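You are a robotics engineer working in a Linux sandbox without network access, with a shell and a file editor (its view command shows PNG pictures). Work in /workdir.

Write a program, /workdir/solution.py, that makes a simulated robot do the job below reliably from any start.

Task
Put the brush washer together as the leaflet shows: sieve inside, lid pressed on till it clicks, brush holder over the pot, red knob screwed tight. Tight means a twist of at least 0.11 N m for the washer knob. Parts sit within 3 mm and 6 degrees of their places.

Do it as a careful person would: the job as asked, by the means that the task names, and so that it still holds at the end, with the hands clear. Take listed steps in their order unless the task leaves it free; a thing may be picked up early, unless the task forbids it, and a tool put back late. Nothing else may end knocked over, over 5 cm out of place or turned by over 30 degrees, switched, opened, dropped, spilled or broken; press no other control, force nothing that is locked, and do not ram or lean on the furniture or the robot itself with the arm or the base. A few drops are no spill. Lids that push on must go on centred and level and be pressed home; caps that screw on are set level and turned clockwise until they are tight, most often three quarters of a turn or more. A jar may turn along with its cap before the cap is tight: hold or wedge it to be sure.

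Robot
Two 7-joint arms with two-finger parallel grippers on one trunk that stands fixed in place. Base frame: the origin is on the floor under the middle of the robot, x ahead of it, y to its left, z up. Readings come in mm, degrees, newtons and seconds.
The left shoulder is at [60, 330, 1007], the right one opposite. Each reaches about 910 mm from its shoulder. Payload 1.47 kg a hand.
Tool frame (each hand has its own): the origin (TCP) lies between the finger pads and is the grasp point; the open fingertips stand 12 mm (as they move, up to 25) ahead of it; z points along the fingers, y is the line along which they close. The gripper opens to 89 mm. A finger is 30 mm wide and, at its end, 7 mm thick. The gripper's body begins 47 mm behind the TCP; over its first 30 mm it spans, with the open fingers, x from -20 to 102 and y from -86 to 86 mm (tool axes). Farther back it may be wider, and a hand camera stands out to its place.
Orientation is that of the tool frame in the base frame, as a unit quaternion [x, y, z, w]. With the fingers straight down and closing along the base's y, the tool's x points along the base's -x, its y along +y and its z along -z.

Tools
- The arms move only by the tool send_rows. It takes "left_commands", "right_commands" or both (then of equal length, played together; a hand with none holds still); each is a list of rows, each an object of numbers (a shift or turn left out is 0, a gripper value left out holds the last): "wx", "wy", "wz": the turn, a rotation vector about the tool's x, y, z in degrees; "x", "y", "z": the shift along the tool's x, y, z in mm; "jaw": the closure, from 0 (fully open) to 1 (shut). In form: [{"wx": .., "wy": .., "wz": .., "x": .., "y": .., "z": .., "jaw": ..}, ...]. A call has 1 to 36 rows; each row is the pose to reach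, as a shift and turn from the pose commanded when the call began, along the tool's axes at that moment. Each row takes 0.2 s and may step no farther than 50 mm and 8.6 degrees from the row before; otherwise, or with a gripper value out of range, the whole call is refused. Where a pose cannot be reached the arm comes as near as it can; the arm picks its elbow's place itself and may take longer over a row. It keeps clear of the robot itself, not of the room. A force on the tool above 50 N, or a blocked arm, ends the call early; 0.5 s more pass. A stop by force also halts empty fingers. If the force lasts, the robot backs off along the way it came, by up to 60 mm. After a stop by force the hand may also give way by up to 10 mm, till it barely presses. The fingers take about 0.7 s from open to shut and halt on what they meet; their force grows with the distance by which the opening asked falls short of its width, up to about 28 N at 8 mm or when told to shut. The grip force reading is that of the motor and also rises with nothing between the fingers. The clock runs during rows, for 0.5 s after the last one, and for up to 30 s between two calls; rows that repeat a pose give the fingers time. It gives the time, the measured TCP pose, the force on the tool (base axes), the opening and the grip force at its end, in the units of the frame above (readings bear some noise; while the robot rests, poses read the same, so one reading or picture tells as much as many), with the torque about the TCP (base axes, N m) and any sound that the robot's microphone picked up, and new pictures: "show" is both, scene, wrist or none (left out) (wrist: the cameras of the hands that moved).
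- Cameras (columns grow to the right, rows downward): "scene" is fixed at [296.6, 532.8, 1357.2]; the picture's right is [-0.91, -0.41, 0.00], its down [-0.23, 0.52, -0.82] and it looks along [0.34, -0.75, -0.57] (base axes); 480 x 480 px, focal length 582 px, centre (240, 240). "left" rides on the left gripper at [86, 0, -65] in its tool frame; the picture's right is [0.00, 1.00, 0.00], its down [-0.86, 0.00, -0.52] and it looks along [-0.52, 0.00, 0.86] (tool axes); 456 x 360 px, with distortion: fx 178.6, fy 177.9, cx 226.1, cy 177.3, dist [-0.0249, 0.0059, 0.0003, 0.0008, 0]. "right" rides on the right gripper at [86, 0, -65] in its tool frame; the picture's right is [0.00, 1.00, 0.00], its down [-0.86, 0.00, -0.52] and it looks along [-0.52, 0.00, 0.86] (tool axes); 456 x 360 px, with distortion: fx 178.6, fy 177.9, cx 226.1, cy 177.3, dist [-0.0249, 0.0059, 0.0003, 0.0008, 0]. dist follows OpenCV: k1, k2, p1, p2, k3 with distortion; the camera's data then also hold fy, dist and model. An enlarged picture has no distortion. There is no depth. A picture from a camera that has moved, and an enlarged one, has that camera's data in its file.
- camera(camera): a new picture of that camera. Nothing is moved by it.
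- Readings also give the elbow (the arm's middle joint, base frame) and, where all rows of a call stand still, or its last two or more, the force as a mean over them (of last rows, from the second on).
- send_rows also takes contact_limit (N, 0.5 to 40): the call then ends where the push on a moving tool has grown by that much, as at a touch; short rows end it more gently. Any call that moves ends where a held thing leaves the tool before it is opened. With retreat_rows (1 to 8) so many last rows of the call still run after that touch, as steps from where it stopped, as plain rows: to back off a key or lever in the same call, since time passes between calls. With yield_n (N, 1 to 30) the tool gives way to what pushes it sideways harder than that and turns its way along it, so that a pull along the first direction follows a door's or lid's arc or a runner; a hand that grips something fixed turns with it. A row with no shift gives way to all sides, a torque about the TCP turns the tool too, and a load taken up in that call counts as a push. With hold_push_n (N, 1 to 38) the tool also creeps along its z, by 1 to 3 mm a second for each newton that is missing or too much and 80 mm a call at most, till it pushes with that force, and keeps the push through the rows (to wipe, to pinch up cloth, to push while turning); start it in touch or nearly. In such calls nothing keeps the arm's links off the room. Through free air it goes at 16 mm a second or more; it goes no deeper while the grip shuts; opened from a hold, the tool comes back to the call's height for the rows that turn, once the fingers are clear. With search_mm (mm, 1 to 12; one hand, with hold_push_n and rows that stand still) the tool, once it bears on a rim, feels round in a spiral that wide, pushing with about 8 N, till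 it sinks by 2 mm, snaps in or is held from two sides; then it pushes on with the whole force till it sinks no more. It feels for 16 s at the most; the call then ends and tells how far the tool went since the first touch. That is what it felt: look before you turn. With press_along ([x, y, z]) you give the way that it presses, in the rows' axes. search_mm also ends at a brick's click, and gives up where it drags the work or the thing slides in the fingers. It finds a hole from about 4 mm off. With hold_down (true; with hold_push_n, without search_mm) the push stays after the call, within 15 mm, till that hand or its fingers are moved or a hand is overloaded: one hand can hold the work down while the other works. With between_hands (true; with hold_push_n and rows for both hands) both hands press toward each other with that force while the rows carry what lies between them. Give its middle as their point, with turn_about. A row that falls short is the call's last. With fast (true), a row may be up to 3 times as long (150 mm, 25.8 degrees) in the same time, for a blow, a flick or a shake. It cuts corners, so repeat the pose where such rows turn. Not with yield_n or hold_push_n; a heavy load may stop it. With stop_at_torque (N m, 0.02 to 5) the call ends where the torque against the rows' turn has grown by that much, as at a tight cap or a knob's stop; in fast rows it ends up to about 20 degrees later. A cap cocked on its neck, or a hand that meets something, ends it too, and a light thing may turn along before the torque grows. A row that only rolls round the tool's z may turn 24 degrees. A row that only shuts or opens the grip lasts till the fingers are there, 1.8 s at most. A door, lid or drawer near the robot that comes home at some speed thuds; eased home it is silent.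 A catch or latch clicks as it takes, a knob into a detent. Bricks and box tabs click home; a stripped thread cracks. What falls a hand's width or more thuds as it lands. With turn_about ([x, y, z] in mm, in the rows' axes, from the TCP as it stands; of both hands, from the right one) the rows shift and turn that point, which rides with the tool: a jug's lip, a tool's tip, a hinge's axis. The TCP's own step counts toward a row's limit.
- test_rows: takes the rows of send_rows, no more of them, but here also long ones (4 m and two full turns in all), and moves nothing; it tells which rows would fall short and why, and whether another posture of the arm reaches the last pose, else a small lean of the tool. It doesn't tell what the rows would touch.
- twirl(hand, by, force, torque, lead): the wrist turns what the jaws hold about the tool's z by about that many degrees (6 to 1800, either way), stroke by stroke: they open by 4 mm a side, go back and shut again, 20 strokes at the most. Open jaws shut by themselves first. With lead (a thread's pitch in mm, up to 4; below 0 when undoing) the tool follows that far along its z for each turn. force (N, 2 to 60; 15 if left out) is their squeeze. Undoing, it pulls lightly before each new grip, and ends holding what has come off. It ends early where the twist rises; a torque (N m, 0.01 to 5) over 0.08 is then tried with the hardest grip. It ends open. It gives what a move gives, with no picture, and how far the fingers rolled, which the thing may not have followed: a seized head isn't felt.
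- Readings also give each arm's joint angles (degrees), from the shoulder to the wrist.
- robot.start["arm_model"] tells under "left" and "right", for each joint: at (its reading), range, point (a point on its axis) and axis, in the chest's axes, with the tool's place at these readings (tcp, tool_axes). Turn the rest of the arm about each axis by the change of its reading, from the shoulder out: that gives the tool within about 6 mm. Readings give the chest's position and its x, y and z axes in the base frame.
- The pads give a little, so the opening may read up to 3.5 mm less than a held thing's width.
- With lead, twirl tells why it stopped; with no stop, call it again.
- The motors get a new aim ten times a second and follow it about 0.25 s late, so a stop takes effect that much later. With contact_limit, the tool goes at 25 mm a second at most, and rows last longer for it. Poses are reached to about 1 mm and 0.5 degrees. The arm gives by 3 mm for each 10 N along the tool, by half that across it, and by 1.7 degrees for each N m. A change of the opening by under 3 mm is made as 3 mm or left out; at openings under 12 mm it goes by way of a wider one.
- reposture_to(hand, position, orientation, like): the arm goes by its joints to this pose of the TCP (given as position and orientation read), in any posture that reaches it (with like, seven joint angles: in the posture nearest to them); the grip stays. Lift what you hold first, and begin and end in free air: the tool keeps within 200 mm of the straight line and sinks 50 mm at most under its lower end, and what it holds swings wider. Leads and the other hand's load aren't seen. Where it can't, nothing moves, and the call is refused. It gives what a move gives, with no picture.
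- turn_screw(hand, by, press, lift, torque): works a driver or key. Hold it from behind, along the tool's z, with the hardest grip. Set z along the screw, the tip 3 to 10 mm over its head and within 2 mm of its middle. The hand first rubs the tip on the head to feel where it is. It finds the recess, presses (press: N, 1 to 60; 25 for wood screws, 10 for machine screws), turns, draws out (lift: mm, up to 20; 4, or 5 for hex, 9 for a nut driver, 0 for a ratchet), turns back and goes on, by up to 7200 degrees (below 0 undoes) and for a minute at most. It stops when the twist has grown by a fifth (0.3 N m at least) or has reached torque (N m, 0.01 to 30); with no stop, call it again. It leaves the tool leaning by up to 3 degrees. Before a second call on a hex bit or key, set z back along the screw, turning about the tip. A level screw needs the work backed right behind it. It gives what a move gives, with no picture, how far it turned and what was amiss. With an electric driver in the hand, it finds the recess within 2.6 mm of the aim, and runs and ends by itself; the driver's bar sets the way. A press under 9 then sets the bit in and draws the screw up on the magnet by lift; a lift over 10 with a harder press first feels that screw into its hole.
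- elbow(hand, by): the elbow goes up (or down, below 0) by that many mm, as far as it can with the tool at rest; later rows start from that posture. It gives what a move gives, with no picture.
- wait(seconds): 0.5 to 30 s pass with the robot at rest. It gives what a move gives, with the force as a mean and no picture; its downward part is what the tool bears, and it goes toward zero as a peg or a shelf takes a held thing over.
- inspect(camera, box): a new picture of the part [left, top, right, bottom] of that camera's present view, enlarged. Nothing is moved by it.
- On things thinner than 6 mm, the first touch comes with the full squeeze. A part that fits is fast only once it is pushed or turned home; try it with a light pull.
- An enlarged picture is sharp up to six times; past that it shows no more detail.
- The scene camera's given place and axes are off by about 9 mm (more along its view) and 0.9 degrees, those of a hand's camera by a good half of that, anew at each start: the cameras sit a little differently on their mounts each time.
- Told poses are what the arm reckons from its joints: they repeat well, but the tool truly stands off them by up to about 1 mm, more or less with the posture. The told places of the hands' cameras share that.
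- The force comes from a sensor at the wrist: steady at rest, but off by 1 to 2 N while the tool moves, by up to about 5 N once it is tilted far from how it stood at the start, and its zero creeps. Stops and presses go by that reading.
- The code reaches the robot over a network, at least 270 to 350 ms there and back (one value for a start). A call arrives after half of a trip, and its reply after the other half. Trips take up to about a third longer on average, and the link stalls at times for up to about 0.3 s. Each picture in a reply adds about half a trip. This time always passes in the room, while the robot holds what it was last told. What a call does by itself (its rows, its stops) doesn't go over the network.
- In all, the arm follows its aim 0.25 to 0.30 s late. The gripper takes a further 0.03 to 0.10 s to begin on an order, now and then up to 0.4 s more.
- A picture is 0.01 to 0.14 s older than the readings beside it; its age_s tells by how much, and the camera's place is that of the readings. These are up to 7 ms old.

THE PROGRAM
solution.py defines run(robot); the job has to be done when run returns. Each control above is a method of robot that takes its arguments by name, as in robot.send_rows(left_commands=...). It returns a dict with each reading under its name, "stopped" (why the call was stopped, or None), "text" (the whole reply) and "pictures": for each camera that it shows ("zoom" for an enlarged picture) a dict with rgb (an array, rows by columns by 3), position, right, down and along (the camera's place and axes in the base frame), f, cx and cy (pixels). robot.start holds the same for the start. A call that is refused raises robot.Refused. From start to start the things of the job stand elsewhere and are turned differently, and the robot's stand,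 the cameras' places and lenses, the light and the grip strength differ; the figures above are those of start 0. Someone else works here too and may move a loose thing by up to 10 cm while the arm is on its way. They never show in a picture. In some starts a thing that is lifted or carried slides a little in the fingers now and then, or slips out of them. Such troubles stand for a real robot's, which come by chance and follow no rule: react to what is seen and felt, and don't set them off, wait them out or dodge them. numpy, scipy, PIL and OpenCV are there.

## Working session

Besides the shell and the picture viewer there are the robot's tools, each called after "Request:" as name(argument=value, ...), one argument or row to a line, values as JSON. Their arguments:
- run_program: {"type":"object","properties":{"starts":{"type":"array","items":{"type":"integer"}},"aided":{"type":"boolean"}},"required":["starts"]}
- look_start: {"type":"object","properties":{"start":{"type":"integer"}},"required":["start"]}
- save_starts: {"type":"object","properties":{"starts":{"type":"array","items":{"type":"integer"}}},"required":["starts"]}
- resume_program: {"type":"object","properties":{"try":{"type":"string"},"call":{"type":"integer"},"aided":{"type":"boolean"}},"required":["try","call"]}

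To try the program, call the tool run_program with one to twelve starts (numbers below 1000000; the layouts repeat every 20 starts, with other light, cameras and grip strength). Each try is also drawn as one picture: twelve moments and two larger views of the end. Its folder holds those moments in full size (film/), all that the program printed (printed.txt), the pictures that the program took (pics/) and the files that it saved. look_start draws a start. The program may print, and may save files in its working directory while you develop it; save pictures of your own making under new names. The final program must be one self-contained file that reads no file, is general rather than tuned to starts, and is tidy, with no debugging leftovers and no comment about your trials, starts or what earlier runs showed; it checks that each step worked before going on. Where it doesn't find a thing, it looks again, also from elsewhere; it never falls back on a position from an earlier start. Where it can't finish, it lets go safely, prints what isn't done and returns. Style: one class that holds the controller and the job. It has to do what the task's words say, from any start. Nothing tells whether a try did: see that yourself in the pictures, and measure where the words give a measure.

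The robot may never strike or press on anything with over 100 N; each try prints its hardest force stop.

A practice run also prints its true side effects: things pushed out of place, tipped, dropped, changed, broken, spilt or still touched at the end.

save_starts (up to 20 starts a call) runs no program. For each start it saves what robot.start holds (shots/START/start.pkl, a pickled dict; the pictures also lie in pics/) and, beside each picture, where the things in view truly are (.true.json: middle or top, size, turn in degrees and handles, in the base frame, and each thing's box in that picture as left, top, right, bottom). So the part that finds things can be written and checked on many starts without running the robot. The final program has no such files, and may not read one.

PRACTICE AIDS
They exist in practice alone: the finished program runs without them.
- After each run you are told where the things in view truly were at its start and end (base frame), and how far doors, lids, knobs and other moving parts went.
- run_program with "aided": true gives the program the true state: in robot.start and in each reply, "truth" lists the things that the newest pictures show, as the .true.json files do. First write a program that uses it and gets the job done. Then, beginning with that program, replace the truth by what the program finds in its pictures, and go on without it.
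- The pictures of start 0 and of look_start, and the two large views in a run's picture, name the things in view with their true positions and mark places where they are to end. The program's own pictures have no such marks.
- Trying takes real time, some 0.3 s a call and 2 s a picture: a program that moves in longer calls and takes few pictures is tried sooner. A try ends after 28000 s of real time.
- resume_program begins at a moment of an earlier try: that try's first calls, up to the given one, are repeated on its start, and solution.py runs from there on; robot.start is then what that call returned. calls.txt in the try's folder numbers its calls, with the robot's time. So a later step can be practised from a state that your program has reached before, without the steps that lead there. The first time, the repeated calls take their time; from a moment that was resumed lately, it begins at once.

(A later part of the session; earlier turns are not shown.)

View /workdir/runs/019_start6/film.png

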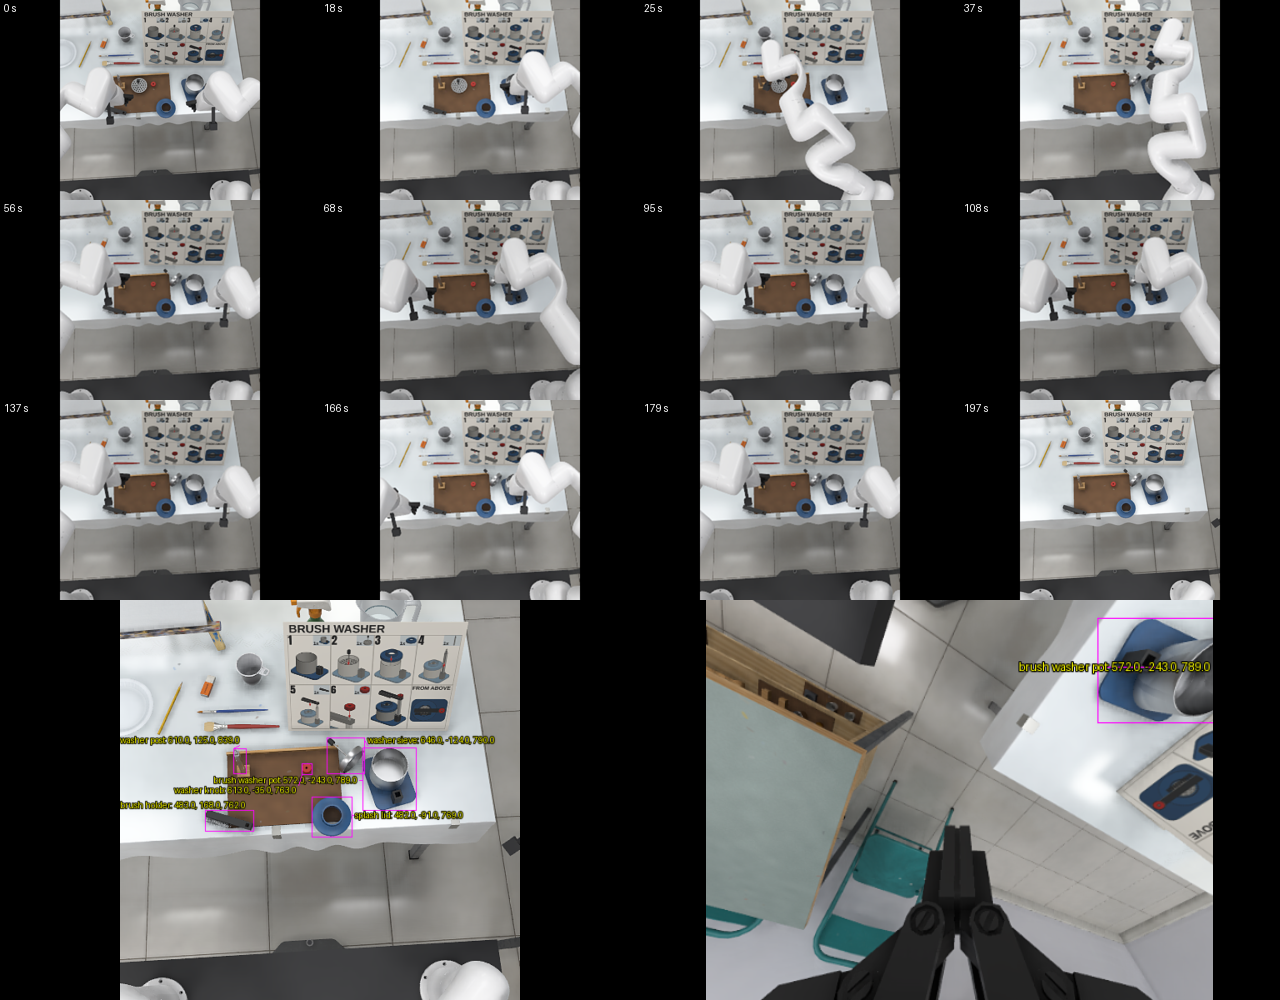

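```bash
cd /workdir && ls && cat mk.sh && wc -l src/*.py && cat src/p0*.py src/p1_geom.py src/p1b*.py
```

```text
an1.py
ba.py
ba2.py
ba3.py
ba_cam.pkl
ba_tool.pkl
dev_base.py
devh.py
dv.py
e1.py
e2.py
e3.py
e4.py
e5.py
exp1.py
exp2.py
exp3.py
lg.sh
mk.sh
mont.py
pics
runs
shots
solution.py
src
src_old
st.py
start0
t_dbg.py
t_held.py
t_lay.py
t_lid.py
t_lid2.py
t_p.py
t_plan.py
t_search.py
t_search2.py
v
#!/bin/bash
cd /workdir; cat src/p0_head.py src/p1_geom.py src/p1b_const.py src/p[2-9]_*.py src/c[0-9]_*.py "$@" > solution.py; python3 -c "import solution"
   22 src/c0_init.py
  114 src/c1_arm.py
   43 src/c2_see.py
  159 src/c3_plan.py
  146 src/c4_find.py
  208 src/c5_job.py
   11 src/p0_head.py
   66 src/p1_geom.py
    9 src/p1b_const.py
  119 src/p2_shapes.py
  120 src/p3_vision.py
   90 src/p4_parts.py
   96 src/p5_search.py
   65 src/p6_job.py
 1268 total
"""Assembles the brush washer: sieve, lid, post, brush holder and knob.

Poses are 4 x 4 matrices in the base frame; lengths are in mm and angles in degrees.
"""
from functools import lru_cache
from types import SimpleNamespace as Record

import cv2
import numpy as np
from scipy.spatial.transform import Rotation


def shift(x=0.0, y=0.0, z=0.0):
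    pose = np.eye(4)
    pose[:3, 3] = x, y, z
    return pose


def turn(x=0.0, y=0.0, z=0.0):
    """The pose that turns by this rotation vector."""
    pose = np.eye(4)
    pose[:3, :3] = cv2.Rodrigues(np.radians([x, y, z]))[0]
    return pose


def inv(pose):
    back = np.eye(4)
    back[:3, :3] = pose[:3, :3].T
    back[:3, 3] = -pose[:3, 3] @ pose[:3, :3]
    return back


def apply(pose, points):
    return np.asarray(points, float) @ pose[:3, :3].T + pose[:3, 3]


def unit(vectors):
    return vectors / np.maximum(np.linalg.norm(vectors, axis=-1, keepdims=True), 1e-9)


def rotvec(pose):
    return Rotation.from_matrix(pose[:3, :3]).as_rotvec(degrees=True)


def nudged(pose, step):
    """The pose shifted by step[:3] and turned about its origin by step[3:], in base axes."""
    moved = turn(*step[3:]) @ pose
    moved[:3, 3] = pose[:3, 3] + step[:3]
    return moved


def offset(start, end):
    """The step for which nudged(start, step) is end."""
    return np.r_[end[:3, 3] - start[:3, 3], rotvec(end @ inv(start))]


def swing(start, end):
    """The shortest turn from one direction to another, as a rotation vector."""
    axis = np.cross(start, end)
    return unit(axis) * np.degrees(np.arctan2(np.linalg.norm(axis), np.dot(start, end)))


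def heading(pose):
    return np.degrees(np.arctan2(pose[1, 0], pose[0, 0]))


def lean(pose):
    return np.degrees(np.arccos(np.clip(pose[2, 2], -1, 1)))


def wrap(angle, period=360):
    return (angle + period / 2) % period - period / 2


UP = np.array([0.0, 0.0, 1.0])
DOWN = turn(y=180)
CORNERS = np.array([[1, 1], [1, -1], [-1, 1], [-1, -1]])

HANDS = {"left": 1, "right": -1}
CAMERA = shift(86, 0, -65) @ turn(z=90) @ turn(x=-31.1)
ROW_MM, ROW_DEGREES = 40, 8
STRAIGHTEST_ELBOW, WIDEST_ROLL = 35, 155
BLURS = 4, 3, 2, 1.2, 0.7, 0.4, 0.3
TABLE = 750.0
WORK_AREA = (240, 820), (-480, 440)
GRID_MM, GRID_RIM = 2.0, 95
```

```bash
cd /workdir && cat src/p2*.py src/p3*.py src/p4*.py
```

```text
def bar(x, y, z, corner=0.0, hollow=False, edges="tbs"):
    """An upright prism over these ranges; edges names what shows: top, bottom, sides."""
    low, high = np.array([x, y, z], float).T
    return Record(middle=(low + high) / 2, half=(high - low) / 2, corner=corner,
                  hollow=hollow, edges=edges)


def square(side, z, x=0.0, **more):
    return bar((x - side / 2, x + side / 2), (-side / 2, side / 2), z, **more)


def disc(radius, z, x=0.0, y=0.0, **more):
    return bar((x - radius, x + radius), (y - radius, y + radius), z, corner=radius, **more)


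def outline(prism, spacing):
    """Points round a prism at its middle height, and the outline's directions there."""
    core = prism.half[:2] - prism.corner
    points, ways = [], []
    for quarter in range(4):
        frame = turn(z=90 * quarter)[:3, :3]
        out, along = core[quarter % 2], core[1 - quarter % 2]
        count = int(np.ceil(2 * along / spacing - 1e-6))
        span = max(along - 0.6, 0.0)
        for at in (np.arange(count) + 0.5) / max(count, 1) * 2 - 1:
            points.append(frame @ (out + prism.corner, at * span, 0))
            ways.append(frame[:, 1])
        count = int(np.ceil(prism.corner * np.pi / 2 / spacing)) if prism.corner > core.min() / 4 else 0
        for at in (np.arange(count) + 0.5) / max(count, 1) * np.pi / 2:
            cos, sin = np.cos(at), np.sin(at)
            points.append(frame @ (out + prism.corner * cos, along + prism.corner * sin, 0))
            ways.append(frame @ (-sin, cos, 0))
    return np.array(points) + prism.middle, np.array(ways)


def shape(*prisms):
    """A rigid shape, with points on its level edges and a cloud of points on its skin."""
    points, ways, cloud = [np.zeros((0, 3))], [np.zeros((0, 3))], []
    for prism in prisms:
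        ring, along = outline(prism, np.clip(prism.half[:2].sum() / 18, 1.2, 8))
        for edge, side in ("t", 1), ("b", -1):
            if edge in prism.edges:
                points.append(ring + side * prism.half[2] * UP)
                ways.append(along)
        if not prism.hollow:
            ring = outline(prism, 9)[0]
            if not prism.corner:
                ring = np.vstack([ring, prism.middle + np.c_[CORNERS, np.zeros(4)] * prism.half])
            for height in np.linspace(-1, 1, 2 + int(prism.half[2] / 5)):
                cloud.append(ring + height * prism.half[2] * UP)
    solids, cloud = [prism for prism in prisms if not prism.hollow], np.vstack(cloud)
    return Record(prisms=prisms, points=np.vstack(points), ways=np.vstack(ways),
                  cloud=cloud, low=cloud.min(0), high=cloud.max(0),
                  middles=np.array([p.middle for p in solids]),
                  cores=np.array([p.half - (p.corner, p.corner, 0) for p in solids]),
                  corners=np.array([p.corner for p in solids]))


def distance(form, points):
    """The signed distance of points from a shape, in the shape's frame; holes count as filled."""
    beyond = np.abs(points[..., None, :] - form.middles) - form.cores
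    x, y, z = beyond[..., 0], beyond[..., 1], beyond[..., 2]
    flat = np.hypot(np.maximum(x, 0), np.maximum(y, 0)) + np.minimum(np.maximum(x, y), 0) - form.corners
    each = np.hypot(np.maximum(flat, 0), np.maximum(z, 0)) + np.minimum(np.maximum(flat, z), 0)
    return each.min(-1)


def edges(form, eye):
    """Points and directions of a shape's level edges and of its sides as seen from eye."""
    points, ways = [form.points], [form.ways]
    for prism in form.prisms:
        if "s" not in prism.edges:
            continue
        count = int(np.clip(prism.half[2] / 0.8, 3, 30))
        heights = ((np.arange(count) + 0.5) / count * 2 - 1) * (prism.half[2] - 0.6)
        pivots = prism.middle[:2] + CORNERS * (prism.half[:2] - prism.corner)
        rays = pivots - eye[:2]
        ranges = np.linalg.norm(rays, axis=1)
        if np.all(np.abs(eye[:2] - prism.middle[:2]) < prism.half[:2] + 2):
            continue
        ahead = np.arctan2(*(prism.middle[:2] - eye[:2])[::-1])
        bearings = (np.arctan2(rays[:, 1], rays[:, 0]) - ahead + np.pi) % (2 * np.pi) - np.pi
        for side in 1, -1:
            grazing = bearings + side * np.arcsin(np.minimum(prism.corner / ranges, 1))
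            outer = np.argmax(side * grazing)
            angle = ahead + grazing[outer]
            foot = pivots[outer] + side * prism.corner * np.array([-np.sin(angle), np.cos(angle)])
            points.append(np.c_[np.tile(foot, (count, 1)), prism.middle[2] + heights])
            ways.append(np.tile(UP, (count, 1)))
    return np.vstack(points), np.vstack(ways)


def unhidden(points, eye, bodies):
    """Which points no body hides from eye; bodies are pairs of a shape and its pose."""
    rays = unit(eye - points)
    ranges = np.linalg.norm(eye - points, axis=1) - 45
    free = np.ones(len(points), bool)
    for form, pose in bodies:
        starts, ways = apply(inv(pose), points), rays @ pose[:3, :3]
        gone = np.full(len(points), 0.4)
        going = np.flatnonzero(free)
        while len(going):
            gap = distance(form, starts[going] + gone[going, None] * ways[going])
            free[going[gap < -0.1]] = False
            gone[going] += np.maximum(gap, 0.5 + 0.06 * gone[going])
            going = going[free[going] & (gone[going] < ranges[going])]
    return free


def separation(first, second, enough=30.0):
    """The least distance between two bodies, as far as it is under enough."""
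    least = enough
    for (form, pose), (other, place) in (first, second), (second, first):
        points = apply(inv(pose) @ place, other.cloud)
        near = np.all((points > form.low - enough) & (points < form.high + enough), axis=1)
        least = distance(form, points[near]).min(initial=least)
    return least


def project(view, points):
    """Pixels and depths of base-frame points."""
    local = apply(inv(view.pose), points)
    depths = np.maximum(local[..., 2], 1.0)
    return local[..., :2] / depths[..., None] * view.f + view.centre, depths


def framed(view, pixels, margin=2):
    return np.all((pixels > margin) & (pixels < np.array(view.rgb.shape[1::-1]) - 1 - margin), axis=-1)


def sample(image, pixels):
    return cv2.remap(image, pixels.astype(np.float32), None, cv2.INTER_LINEAR,
                     borderMode=cv2.BORDER_REPLICATE)


def make_view(picture, pose, hands=()):
    """A picture with its camera's pose, its colour gradients and the hands that it may show."""
    smooth = cv2.GaussianBlur(picture["rgb"].astype(np.float32), (0, 0), 0.8)
    slopes = [cv2.Sobel(smooth, cv2.CV_32F, x, 1 - x, scale=1 / 8) for x in (1, 0)]
    grain = np.percentile(np.linalg.norm(slopes[0], axis=2), 35)
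    return Record(pose=pose, f=picture["f"], centre=np.array([picture["cx"], picture["cy"]]) - 0.5,
                  rgb=smooth, slopes=slopes, grain=max(grain, 0.4), hands=list(hands), slack=(0.4, 0.08))


def visible_edges(view, form, pose, others):
    """The shape's edge points that the view shows, and their directions."""
    eye = view.pose[:3, 3]
    points, ways = edges(form, apply(inv(pose), eye))
    places = apply(pose, points)
    keep = framed(view, project(view, places)[0])
    keep &= np.abs(np.sum(unit(places - eye) * (ways @ pose[:3, :3].T), axis=1)) < 0.97
    keep[keep] = unhidden(places[keep], eye, [(form, pose), *others, *view.hands])
    return points[keep], ways[keep]


def match_edges(view, places, ways, reach):
    """Looks across projected edges; gives pixels, normals, and offsets and weights of edges found."""
    pixels = project(view, places)[0]
    along = unit(project(view, places + 0.1 * ways)[0] - pixels)
    normals = along[:, ::-1] * (1, -1)
    steps = np.arange(-reach - 1, reach + 2)
    grid = pixels[:, None] + steps[:, None] * normals[:, None]
    right, down = (sum(sample(slope, grid + side * along[:, None]) for side in (-1.5, 0, 1.5)) / 3
                   for slope in view.slopes)
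    across, astray = (np.linalg.norm(right * way[:, :1, None] + down * way[:, 1:, None], axis=2)
                      for way in (normals, along))
    before, here, after = across[:, :-2], across[:, 1:-1], across[:, 2:]
    strength = np.maximum(here - 2 * astray[:, 1:-1] - view.grain, 0)
    strength *= (here > before) & (here >= after) & framed(view, grid[:, 1:-1], 1)
    offsets = steps[1:-1] + 0.5 * (after - before) / np.maximum(2 * here - before - after, 1e-6)
    weights = strength / (strength + 3 * view.grain + 0.15 * strength.max(1, keepdims=True))
    best = np.argsort(-weights, axis=1)[:, :5]
    return (pixels, normals, np.take_along_axis(offsets, best, 1),
            np.take_along_axis(weights, best, 1))


def pulls(gaps, weights, blur):
    """How far each edge point is drawn by the edges near it, and how firmly."""
    shares = weights * np.exp(-0.5 * np.minimum(gaps / blur, 20) ** 2)
    total = shares.sum(1)
    return (shares * gaps).sum(1) / (total + 1e-9), total / (total + 0.15) * shares.max(1) ** 0.5


def pixel_slopes(view, places, normals, origin):
    """How pixels move along their normals as the places are nudged about origin."""
    local = apply(inv(view.pose), places)
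    sideways = np.c_[normals, -np.sum(normals * local[:, :2], axis=1) / local[:, 2]]
    slopes = sideways * (view.f / local[:, 2:]) @ view.pose[:3, :3].T
    return np.c_[slopes, np.radians(np.cross(places - origin, slopes))]


def fit(views, form, pose, slack, blurs, others=(), pivot=(0, 0, 0)):
    """Moves a shape till its edges lie on those in the views; the views give a little too.

    slack is how far it may well shift (mm), turn about the pivot in it (degrees) and stretch along
    y (a share). blurs are the distances (mm) over which edges attract, round by round. The score
    is the share of the edges that were found.
    """
    views = [Record(**vars(view)) for view in views]
    body, stretch = Record(pose=pose @ shift(*pivot)), 0.0
    movers = [*views, body]
    anchors = [mover.pose for mover in movers]
    prior = np.concatenate([*(np.repeat(view.slack, 3) for view in views), [*slack, 1e-6][:7]]) ** -2.0

    def placed(points):
        return (points - pivot) @ body.pose[:3, :3].T * (1, 1 + stretch, 1) + body.pose[:3, 3]

    for blur in blurs:
        matches = []
        for v, view in enumerate(views):
            points, ways = visible_edges(view, form, body.pose @ inv(shift(*pivot)), others)
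            if len(points) >= 8:
                width = max(blur * view.f / np.median(project(view, placed(points))[1]), 0.8)
                found = match_edges(view, placed(points), ways @ body.pose[:3, :3].T, int(2.5 * width + 3))
                matches.append((v, points, width, *found))
        for _ in range(3):
            normal = np.diag(prior)
            wanted = prior * np.concatenate([*(offset(m.pose, a) for m, a in zip(movers, anchors)), [-stretch]])
            for v, points, width, pixels, normals, offsets, weights in matches:
                view, places, origin = views[v], placed(points), body.pose[:3, 3]
                moved = np.sum((project(view, places)[0] - pixels) * normals, axis=1)
                gaps, trust = pulls(offsets - moved[:, None], weights, width)
                trust *= min(1, 100 / len(points)) / width ** 2
                own = pixel_slopes(view, places, normals, origin)
                slopes = np.c_[-pixel_slopes(view, places, normals, view.pose[:3, 3]), own,
                               own[:, 1] * (places[:, 1] - origin[1])]
                index = np.r_[6 * v:6 * v + 6, -7:0]
                normal[np.ix_(index, index)] += slopes.T * trust @ slopes
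                wanted[index] += slopes.T @ (trust * gaps)
            steps = np.linalg.solve(normal, wanted)
            stretch += steps[-1]
            for mover, step in zip(movers, steps[:-1].reshape(-1, 6)):
                mover.pose = nudged(mover.pose, step)
    hits = [(weights * (np.abs(offsets) < width + 0.4)).max(1) > 0.25
            for _, _, width, _, _, offsets, weights in matches]
    return Record(form=form, pose=body.pose @ inv(shift(*pivot)), views=views, stretch=stretch,
                  seen=sum(map(len, hits)), score=np.concatenate(hits).mean() if hits else 0.0)


def ring(radius, z, count=8, x=0.0):
    angles = np.arange(count) * 2 * np.pi / count
    return np.c_[x + radius * np.cos(angles), radius * np.sin(angles), np.full(count, z)]


@lru_cache(maxsize=None)
def hand_shape(gap):
    """The gripper, in its tool frame, at this opening."""
    tip = fingertip(gap)
    prisms = [bar((-22, 40), (-64, 64), (-77, -47)), bar((-40, 40), (-62, 62), (-250, -77), corner=25),
              bar((70, 103), (-17, 17), (-88, -48)), bar((40, 100), (-10, 10), (-160, -88)),
              bar((-66, -40), (-25, 25), (-145, -80))]
    for side in 1, -1:
        def span(inner, outer):
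            return sorted((side * inner, side * outer))
        prisms += [bar((-15, 16), span(gap / 2, gap / 2 + 7), (tip - 18, tip)),
                   bar((-15, 16), span(gap / 2, gap / 2 + 13), (tip - 46, tip - 16)),
                   bar((-18, 18), span(gap / 2 + 4, gap / 2 + 26), (tip - 58, tip - 34)),
                   bar((-18, 18), span(20, gap / 2 + 42), (-77, tip - 52))]
    return shape(*prisms)


def fingertip(gap):
    """How far the fingertips stand ahead of the TCP; the fingers swing on 55 mm links."""
    return np.sqrt(55 ** 2 - (gap / 2 - 8.5) ** 2) - 29.7


def open_fingers():
    """The outline of the wide open fingers that the hand's own camera sees."""
    lines = [((-14.11, 44.39, -22), 2, 29), ((-9, 44.42, 10.28), 0, 19), ((15.73, 46.6, 9.77), 1, 3.6),
             ((16.28, 51.33, -3), 2, 11), ((8.28, 58.31, -22), 2, 13)]
    form = shape(disc(1, (-60, -59), edges=""))
    for start, axis, length in lines:
        way = np.eye(3)[axis]
        line = start + np.linspace(0, length, max(4, int(length)))[:, None] * way
        form.points = np.vstack([form.points, line, line * (1, -1, 1)])
        form.ways = np.vstack([form.ways, np.tile(way, (2 * len(line), 1))])
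    return form


POT_AXIS, SOCKET_AXIS, HOLDER_HOLE = -16.0, 54.1, 50.55

# Each thing in its own frame, standing on z = 0. period: the turn about z after which it looks
# the same (0 if round); colours: points where it shows a colour; rests: ways in which it may lie.
THINGS = {
    "board": Record(
        form=shape(bar((-145, 145), (-100, 100), (0, 6), edges="t"),
                   bar((-145, 145), (93.2, 100), (6, 17.8), edges="t"),
                   bar((-116, -84), (24.2, 56), (6, 31), edges="ts")),
        period=360, rests=[np.eye(4)],
        colours={"brown": [(x, y, 6) for x in (-135, -45, 45, 135) for y in (-90, -5, 80)]}),
    "pot": Record(
        form=shape(bar((-72, 72), (-54, 54), (2.9, 7.4), corner=20.7, edges="tb"),
                   disc(44.86, (7.4, 78), x=POT_AXIS, edges="ts"),
                   disc(43.14, (10, 78), x=POT_AXIS, hollow=True, edges="t"),
                   square(21.65, (7.4, 47.85), x=SOCKET_AXIS, edges="ts"),
                   square(12.8, (8, 47.85), x=SOCKET_AXIS, hollow=True, edges="t")),
        period=360, rests=[np.eye(4)],
        colours={"blue": [(x, side * y, 7) for side in (1, -1)
                          for x, y in ((62, 36), (45, 44), (25, 45), (-58, 42))],
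                 "dark": ring(6, 48, 3, SOCKET_AXIS)}),
    "sieve": Record(
        form=shape(disc(40.4, (0, 15.75), edges="t"), disc(2, (15.75, 70.5), edges="s"),
                   disc(6.76, (70.5, 87.1))),
        period=0, rests=[np.eye(4)],
        colours={"grey": ring(27, 16, 6), "dark": ring(2, 82, 3)}),
    "lid": Record(
        form=shape(disc(49.05, (0, 11.5), edges="ts"), disc(26.04, (12.05, 29)),
                   disc(22.85, (0, 29), hollow=True, edges="t")),
        period=0, rests=[np.eye(4)],
        colours={"blue": ring(40, 12, 12)}),
    "post": Record(
        form=shape(square(11.55, (0.3, 139.5), corner=0.3), square(7.6, (139.5, 150.6), corner=0.2, edges="ts"),
                   disc(2.97, (150.6, 165.3), edges="s"), disc(2, (165.3, 166), edges="t")),
        period=90, rests=[shift(-83, 0, 6) @ turn(y=90)],
        colours={"grey": [(0, 0, z) for z in range(8, 150, 14)]}),
    "holder": Record(
        form=shape(bar((-61.5, 61.5), (-8.8, 8.8), (0, 11.8), edges="ts"),
                   square(9.35, (0, 11.8), x=HOLDER_HOLE, hollow=True, edges="t"),
                   bar((-58, 11), (-21, -8.8), (0, 11.5), edges="")),
        period=360, rests=[np.eye(4)],
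        colours={"dark": [(x, 0, 11) for x in range(-55, 56, 10)]}),
    "knob": Record(
        form=shape(disc(13.2, (1, 12.8), edges="s"), disc(12.6, (0, 13.8), edges="t"),
                   disc(3.3, (0, 13.8), hollow=True, edges="t")),
        period=0, rests=[np.eye(4)],
        colours={"red": ring(8, 12), "not red": ring(24, 8, 6)}),
}
```

```bash
cd /workdir && cat src/p5*.py src/p6*.py src/c0*.py src/c1*.py
```

```text
def colour_maps(view):
    """For each of COLOURS, how much every pixel has it; the bright tablecloth counts as white."""
    pixels = view.rgb.reshape(-1, 3)[::7]
    brightness = pixels.min(1)
    white = np.median(pixels[brightness >= np.percentile(brightness, 85)], axis=0)
    red, green, blue = np.moveaxis(view.rgb / white + 0.02, 2, 0)
    top, least = np.maximum(np.maximum(red, green), blue), np.minimum(np.minimum(red, green), blue)

    def ramp(value, off, on):
        return np.clip((value - off) / (on - off), 0, 1).astype(np.float32)

    redness, warmth, chroma = (red - green) / (red + green), (red - blue) / (red + blue), 1 - least / top
    return {"blue": ramp(warmth, -0.08, -0.2), "red": ramp(redness, 0.24, 0.34),
            "not red": ramp(redness, 0.34, 0.24),
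            "brown": ramp(warmth, 0.08, 0.18) * ramp(redness, 0.38, 0.3),
            "dark": ramp(top, 0.6, 0.42) * ramp(top - least, 0.12, 0.06),
            "grey": ramp(chroma, 0.3, 0.18) * ramp(top, 0.25, 0.4)}


def open_pixels(view):
    """A map that is 1 where no hand is in the picture."""
    height, width = view.rgb.shape[:2]
    pixels = np.stack(np.meshgrid(np.linspace(0, width, 57), np.linspace(0, height, 45)), 2).reshape(-1, 2)
    rays = unit(np.c_[(pixels - view.centre) / view.f, np.ones(len(pixels))])
    free = unhidden(apply(view.pose, 260 * rays), view.pose[:3, 3], view.hands)
    free = cv2.erode(free.reshape(45, 57).astype(np.float32), np.ones((3, 3), np.uint8))
    return cv2.resize(free, (width, height))


def level_maps(views, grid, height):
    """What the views show on a level plane: edges by their direction (0 to 7), and colours."""
    points = np.dstack([grid, np.full(grid.shape[:2], height)])
    sums, total = {}, 0.05
    for view in views:
        pixels = project(view, points)[0]
        weight = framed(view, pixels) * sample(view.open, pixels)
        flat = sample(view.rgb, pixels)
        along_x, along_y = (cv2.Sobel(flat, cv2.CV_32F, k, 1 - k, scale=1 / 8) for k in (0, 1))
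        slopes = [np.linalg.norm(np.cos(a) * along_y - np.sin(a) * along_x, axis=2)
                  for a in np.arange(8) * np.pi / 8]
        maps = {name: sample(image, pixels) for name, image in view.colours.items()}
        for k in range(8):
            edge = np.maximum(slopes[k] - 2 * slopes[k - 4] - view.grain, 0)
            edge = cv2.dilate((edge / (edge + 8 + 2 * view.grain)).astype(np.float32), np.ones((2, 2), np.uint8))
            maps[k] = cv2.blur(edge, (2, 2), anchor=(0, 0))
        sums = {key: sums.get(key, 0) + weight * image for key, image in maps.items()}
        total = total + weight
    return {key: np.pad((image / total).astype(np.float32), GRID_RIM) for key, image in sums.items()}


def candidates(views, thing, area, floor, count=4):
    """The poses in which a thing that rests on the floor fits the views best, with their scores."""
    for view in views:
        if not hasattr(view, "colours"):
            view.colours, view.open = colour_maps(view), open_pixels(view)
    grid = np.dstack(np.meshgrid(*(np.arange(*span, GRID_MM) for span in area), indexing="ij"))
    rows, columns = grid.shape[:2]
    levels, found = {}, []

    def mean_of(points, keys):
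        total = np.zeros((rows, columns), np.float32)
        for point, key in zip(points, keys):
            level = 6 * round(point[2] / 6)
            if level not in levels:
                levels[level] = level_maps(views, grid, floor + level)
            i, j = np.round(point[:2] / GRID_MM).astype(int) + GRID_RIM
            total += levels[level][key][i:i + rows, j:j + columns]
        return total / len(points)

    for rest in thing.rests:
        eye = apply(inv(rest), 1500 * UP)
        points, ways = edges(thing.form, eye)
        keep = unhidden(points, eye, [(thing.form, np.eye(4))]) & (np.abs(ways @ rest[2, :3]) < 0.5)
        points, ways = points[keep], ways[keep]
        keep = np.unique(np.round(points / 7), axis=0, return_index=True)[1]
        keep = keep[np.linspace(0, len(keep) - 1, min(len(keep), 70)).astype(int)]
        points, ways = points[keep], ways[keep]
        spots = np.vstack(list(thing.colours.values()))
        names = [name for name, group in thing.colours.items() for _ in group]
        step = np.degrees(4 / np.linalg.norm(apply(rest, points)[:, :2], axis=1).max())
        yaws = [0] if thing.period == 0 and abs(rest[2, 2]) > 0.99 else np.arange(0, 360, step)
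        best, best_yaw = np.zeros((2, rows, columns), np.float32)
        for yaw in yaws:
            pose = turn(z=yaw) @ rest
            turned = ways @ pose[:3, :3].T
            bins = np.round(np.arctan2(turned[:, 1], turned[:, 0]) * 8 / np.pi).astype(int) % 8
            score = mean_of(apply(pose, points), bins) * mean_of(apply(pose, spots), names)
            best_yaw[score > best] = yaw
            best = np.maximum(best, score)
        for _ in range(count):
            i, j = np.unravel_index(best.argmax(), best.shape)
            found.append((best[i, j], shift(*grid[i, j], floor) @ turn(z=best_yaw[i, j]) @ rest))
            best[max(i - 8, 0):i + 9, max(j - 8, 0):j + 9] = 0
    return sorted(found, key=lambda item: -item[0])[:count]


def grips(width, spots, slant, lowest=None):
    """Tool poses in a part's frame, the best first; the fingertips stay above lowest."""
    tip, found = fingertip(width), []
    for x, z, flip, cost in spots:
        for tilt in range(-slant, slant + 1, 10):
            pose = shift(x, 0, z) @ turn(z=flip) @ turn(y=tilt) @ DOWN
            if lowest is None:
                found.append(Record(pose=pose @ shift(z=20 - tip), cost=cost + abs(tilt)))
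                continue
            pose = pose @ shift(np.clip(tilt / 3, -9, 9), 0, 7 - tip)
            rise = lowest - apply(pose, [(-15, 0, tip), (16, 0, tip)])[:, 2].min()
            found += [Record(pose=shift(z=rise + more) @ pose, cost=cost + abs(tilt) + 4 * more)
                      for more in (0, 1.5, 3, 4.5)]
    return sorted(found, key=lambda grip: grip.cost)


POT_RIM, POST_TOP = ring(45, 78, x=POT_AXIS), np.vstack([ring(9, 125), ring(9, 166)])

# The parts in the leaflet's order. seat: its place in the pot's frame; base: the thing that takes it;
# mouth and foot: where the base and the part meet; entry: how far over its seat they meet;
# home: under which height over its seat it is in; width: across the grip.
PARTS = {
    "sieve": Record(seat=shift(POT_AXIS, 0, 9.2), base="pot", mouth=POT_RIM, foot=ring(41, 8),
                    entry=69, home=5, resting=np.eye(4), width=13.5,
                    grips=grips(13.5, [(0, 79, 0, 0)], 30)),
    "lid": Record(seat=shift(POT_AXIS, 0, 67.5), base="pot", mouth=POT_RIM, foot=ring(49, 0),
                  entry=10.5, home=5, resting=np.eye(4), width=52,
                  grips=grips(52, [(0, 20, 0, 0)], 20, lowest=13.6)),
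    "post": Record(seat=shift(SOCKET_AXIS, 0, 8), base="pot", mouth=ring(16, 48, x=SOCKET_AXIS), foot=ring(9, 0),
                   entry=40, home=5, resting=np.eye(4), width=12,
                   grips=grips(12, [(0, 123, 0, 0)], 40)),
    "holder": Record(seat=shift(SOCKET_AXIS - HOLDER_HOLE, 0, 148), base="post", mouth=POST_TOP,
                     foot=ring(11, 0, x=HOLDER_HOLE), entry=26, home=5, resting=shift(HOLDER_HOLE) @ turn(y=-6.5) @ shift(-HOLDER_HOLE, 0, 0.5), width=18,
                     grips=grips(18, [(30, 6, 180, 0), (30, 6, 0, 0), (45, 6, 180, 6), (45, 6, 0, 6)],
                                 20, lowest=1.5)),
    "knob": Record(seat=shift(SOCKET_AXIS, 0, 160), base="post", mouth=POST_TOP, foot=ring(13, 0),
                   entry=14, home=10, resting=shift(z=6), width=26,
                   grips=grips(26, [(0, 7, 0, 0)], 30, lowest=2.4)),
}
BLOCK = shift(-100, 40, 6)
FINGER_ROOM = 12
HOVER = 65
TIGHT = 0.17


def turns(name, pose):
    """The poses in which a thing looks just as it does in this one."""
    return [pose @ turn(z=angle) for angle in range(0, 360, THINGS[name].period or 15)]


def unrolled(pose):
    """A bar's pose once upright fingers have shut on its sides."""
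    middle, pitch = apply(pose, (0, 0, 6)), -np.degrees(np.arcsin(pose[2, 0]))
    return shift(*middle) @ turn(z=heading(pose)) @ turn(y=pitch) @ shift(z=-6)


def levelled(pose, height):
    return shift(*pose[:2, 3], height) @ turn(z=heading(pose))


def backed(tool, by):
    """The tool drawn back upward, without moving along the line on which it closes."""
    return shift(*by * unit(UP - tool[2, 1] * tool[:3, 1])) @ tool


class Setback(Exception):
    """A step did not work out; the robot has to look round before it goes on."""


class Washer:
    """Drives the two arms and does the job."""

    def __init__(self, robot):
        self.robot = robot
        self.start = robot.start
        self.readings = dict(robot.start)
        self.chest = shift(*robot.start["chest position"])
        self.chest[:3, :3] = np.transpose(robot.start["chest axes"])
        self.mount = {hand: CAMERA for hand in HANDS}
        self.poses = {}
        self.fitted = []
        self.held = None
        self.sounds = []
        self.tight = False

    # ---- arms ----

    def call(self, control, **arguments):
        """Uses one of the robot's controls and keeps its readings."""
        reply = getattr(self.robot, control)(**arguments)
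        self.readings.update(reply)
        if reply.get("heard"):
            self.sounds.append(reply["heard"])
        return reply

    def tool(self, hand):
        pose = shift(*self.readings[hand + "_position"])
        pose[:3, :3] = Rotation.from_quat(self.readings[hand + "_orientation"]).as_matrix()
        return pose

    def gap(self, hand):
        return self.readings[hand + "_finger_gap"]

    def wind(self, hand):
        return self.readings[hand + "_joint angles"][6]

    def hand_body(self, hand):
        return hand_shape(round(self.gap(hand))), self.tool(hand)

    def forward(self, hand, joints):
        """Tool positions, tool axes, Jacobians and elbow places for rows of joint angles."""
        arm = self.start["arm_model"][hand]
        axes, origin = np.tile(self.chest[:3, :3], (len(joints), 1, 1)), self.chest[:3, 3]
        pivots, spins = [], []
        for point, axis, angles in zip(arm["point"], arm["axis"], (joints - arm["at"]).T):
            pivots.append(axes @ point + origin)
            spins.append(axes @ axis)
            axes = axes @ Rotation.from_rotvec(np.outer(angles, axis), degrees=True).as_matrix()
            origin = pivots[-1] - axes @ point
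        places = axes @ arm["tcp"] + origin
        pivots, spins = np.stack(pivots, 1), np.stack(spins, 1)
        sweeps = np.radians(np.cross(spins, places[:, None] - pivots))
        jacobians = np.concatenate([sweeps, 4 * spins], axis=2).transpose(0, 2, 1)
        return places, axes @ np.transpose(arm["tool_axes"]), jacobians, pivots[:, 3]

    def postures(self, hand, poses):
        """Elbow-up joint angles for tool poses, and the degrees left to the nearest limit."""
        poses = np.reshape(poses, (-1, 4, 4))
        joints = np.tile([0.0, -5, 0, 105, 0, 75, 0], (len(poses), 1))
        first = self.start["arm_model"][hand]
        rays = poses[:, :3, 3] - 200 * poses[:, :3, 2] - apply(self.chest, first["point"][0])
        joints[:, 0] = np.degrees(np.arctan2(rays[:, 1], rays[:, 0])) * first["axis"][0][2]
        axes = self.forward(hand, joints)[1]
        roll = axes.transpose(0, 2, 1) @ poses[:, :3, :3]
        joints[:, 6] = self.roll_sense(hand) * np.degrees(
            np.arctan2(roll[:, 1, 0] - roll[:, 0, 1], roll[:, 0, 0] + roll[:, 1, 1]))
        for count in range(30):
            places, axes, jacobians, _ = self.forward(hand, joints)
            twists = Rotation.from_matrix(poses[:, :3, :3] @ axes.transpose(0, 2, 1))
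            errors = np.c_[poses[:, :3, 3] - places, 4 * twists.as_rotvec(degrees=True)]
            drift = -joints * [0, 0, 0.3 * (count < 22), 0, 0, 0, 0]
            squares = jacobians @ jacobians.transpose(0, 2, 1) + 0.05 * np.eye(6)
            wanted = errors[..., None] - jacobians @ drift[..., None]
            steps = drift + (jacobians.transpose(0, 2, 1) @ np.linalg.solve(squares, wanted))[..., 0]
            joints += steps * np.minimum(1, 20 / (np.abs(steps).max(1, keepdims=True) + 1e-9))
        joints[:, 6] = wrap(joints[:, 6])
        low, high = np.array(first["range"], float).T
        low[3], low[6], high[6] = STRAIGHTEST_ELBOW, -WIDEST_ROLL, WIDEST_ROLL
        spare = np.minimum(joints - low, high - joints).min(1)
        return joints, np.where(np.linalg.norm(errors, axis=1) < 1, spare, -100.0)

    def roll_sense(self, hand):
        arm = self.start["arm_model"][hand]
        return np.sign(np.dot(arm["axis"][6], arm["tool_axes"][2]))

    def path(self, hand, start, goal, wind=None):
        """Poses along a straight line, rolling the way round that the wrist allows."""
        tip = swing(start[:3, 2], goal[:3, 2])
        roll = heading(inv(turn(*tip) @ start) @ goal)
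        if wind is not None:
            needed = self.roll_sense(hand) * (self.postures(hand, goal)[0][0, 6] - wind)
            roll += 360 * round((needed - roll) / 360)
        way = goal[:3, 3] - start[:3, 3]
        count = max(np.linalg.norm(way) / ROW_MM, np.hypot(np.linalg.norm(tip), roll) / ROW_DEGREES)
        count = int(np.ceil(max(count, 1)))
        return [nudged(start, np.r_[way, tip] * part) @ turn(z=roll * part)
                for part in np.arange(1, count + 1) / count]

    def follow(self, hand, poses, gap=None, **limits):
        """Sends the tool through poses; gives the last reply."""
        for first in range(0, len(poses), 21):
            steps = [inv(self.tool(hand)) @ pose for pose in poses[first:first + 21]]
            rows = [dict(zip(("x", "y", "z", "wx", "wy", "wz"), np.r_[step[:3, 3], rotvec(step)].tolist()))
                    for step in steps]
            if gap is not None:
                rows = [dict(row, jaw=float(np.clip(1 - gap / 89, 0, 1))) for row in rows]
            reply = self.call("send_rows", **{hand + "_commands": rows}, **limits)
            if reply["stopped"]:
                break
        return reply

    def move(self, hand, goal, **more):
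        return self.follow(hand, self.path(hand, self.tool(hand), goal), **more)

    def creep(self, hand, goal, step, **limits):
        """A straight move in rows of so many mm."""
        start = self.tool(hand)
        way = offset(start, goal)
        count = int(np.ceil(max(np.linalg.norm(way[:3]) / step, 1)))
        return self.follow(hand, [nudged(start, way * k / count) for k in range(1, count + 1)], **limits)

    def open_to(self, hand, gap):
        return self.follow(hand, [self.tool(hand)], gap=gap)

    def press(self, hand, force, seconds, **more):
        """Pushes straight down with this force."""
        return self.follow(hand, [self.tool(hand)] * round(seconds / 0.2), hold_push_n=force,
                           press_along=(-self.tool(hand)[2, :3]).tolist(), **more)
```

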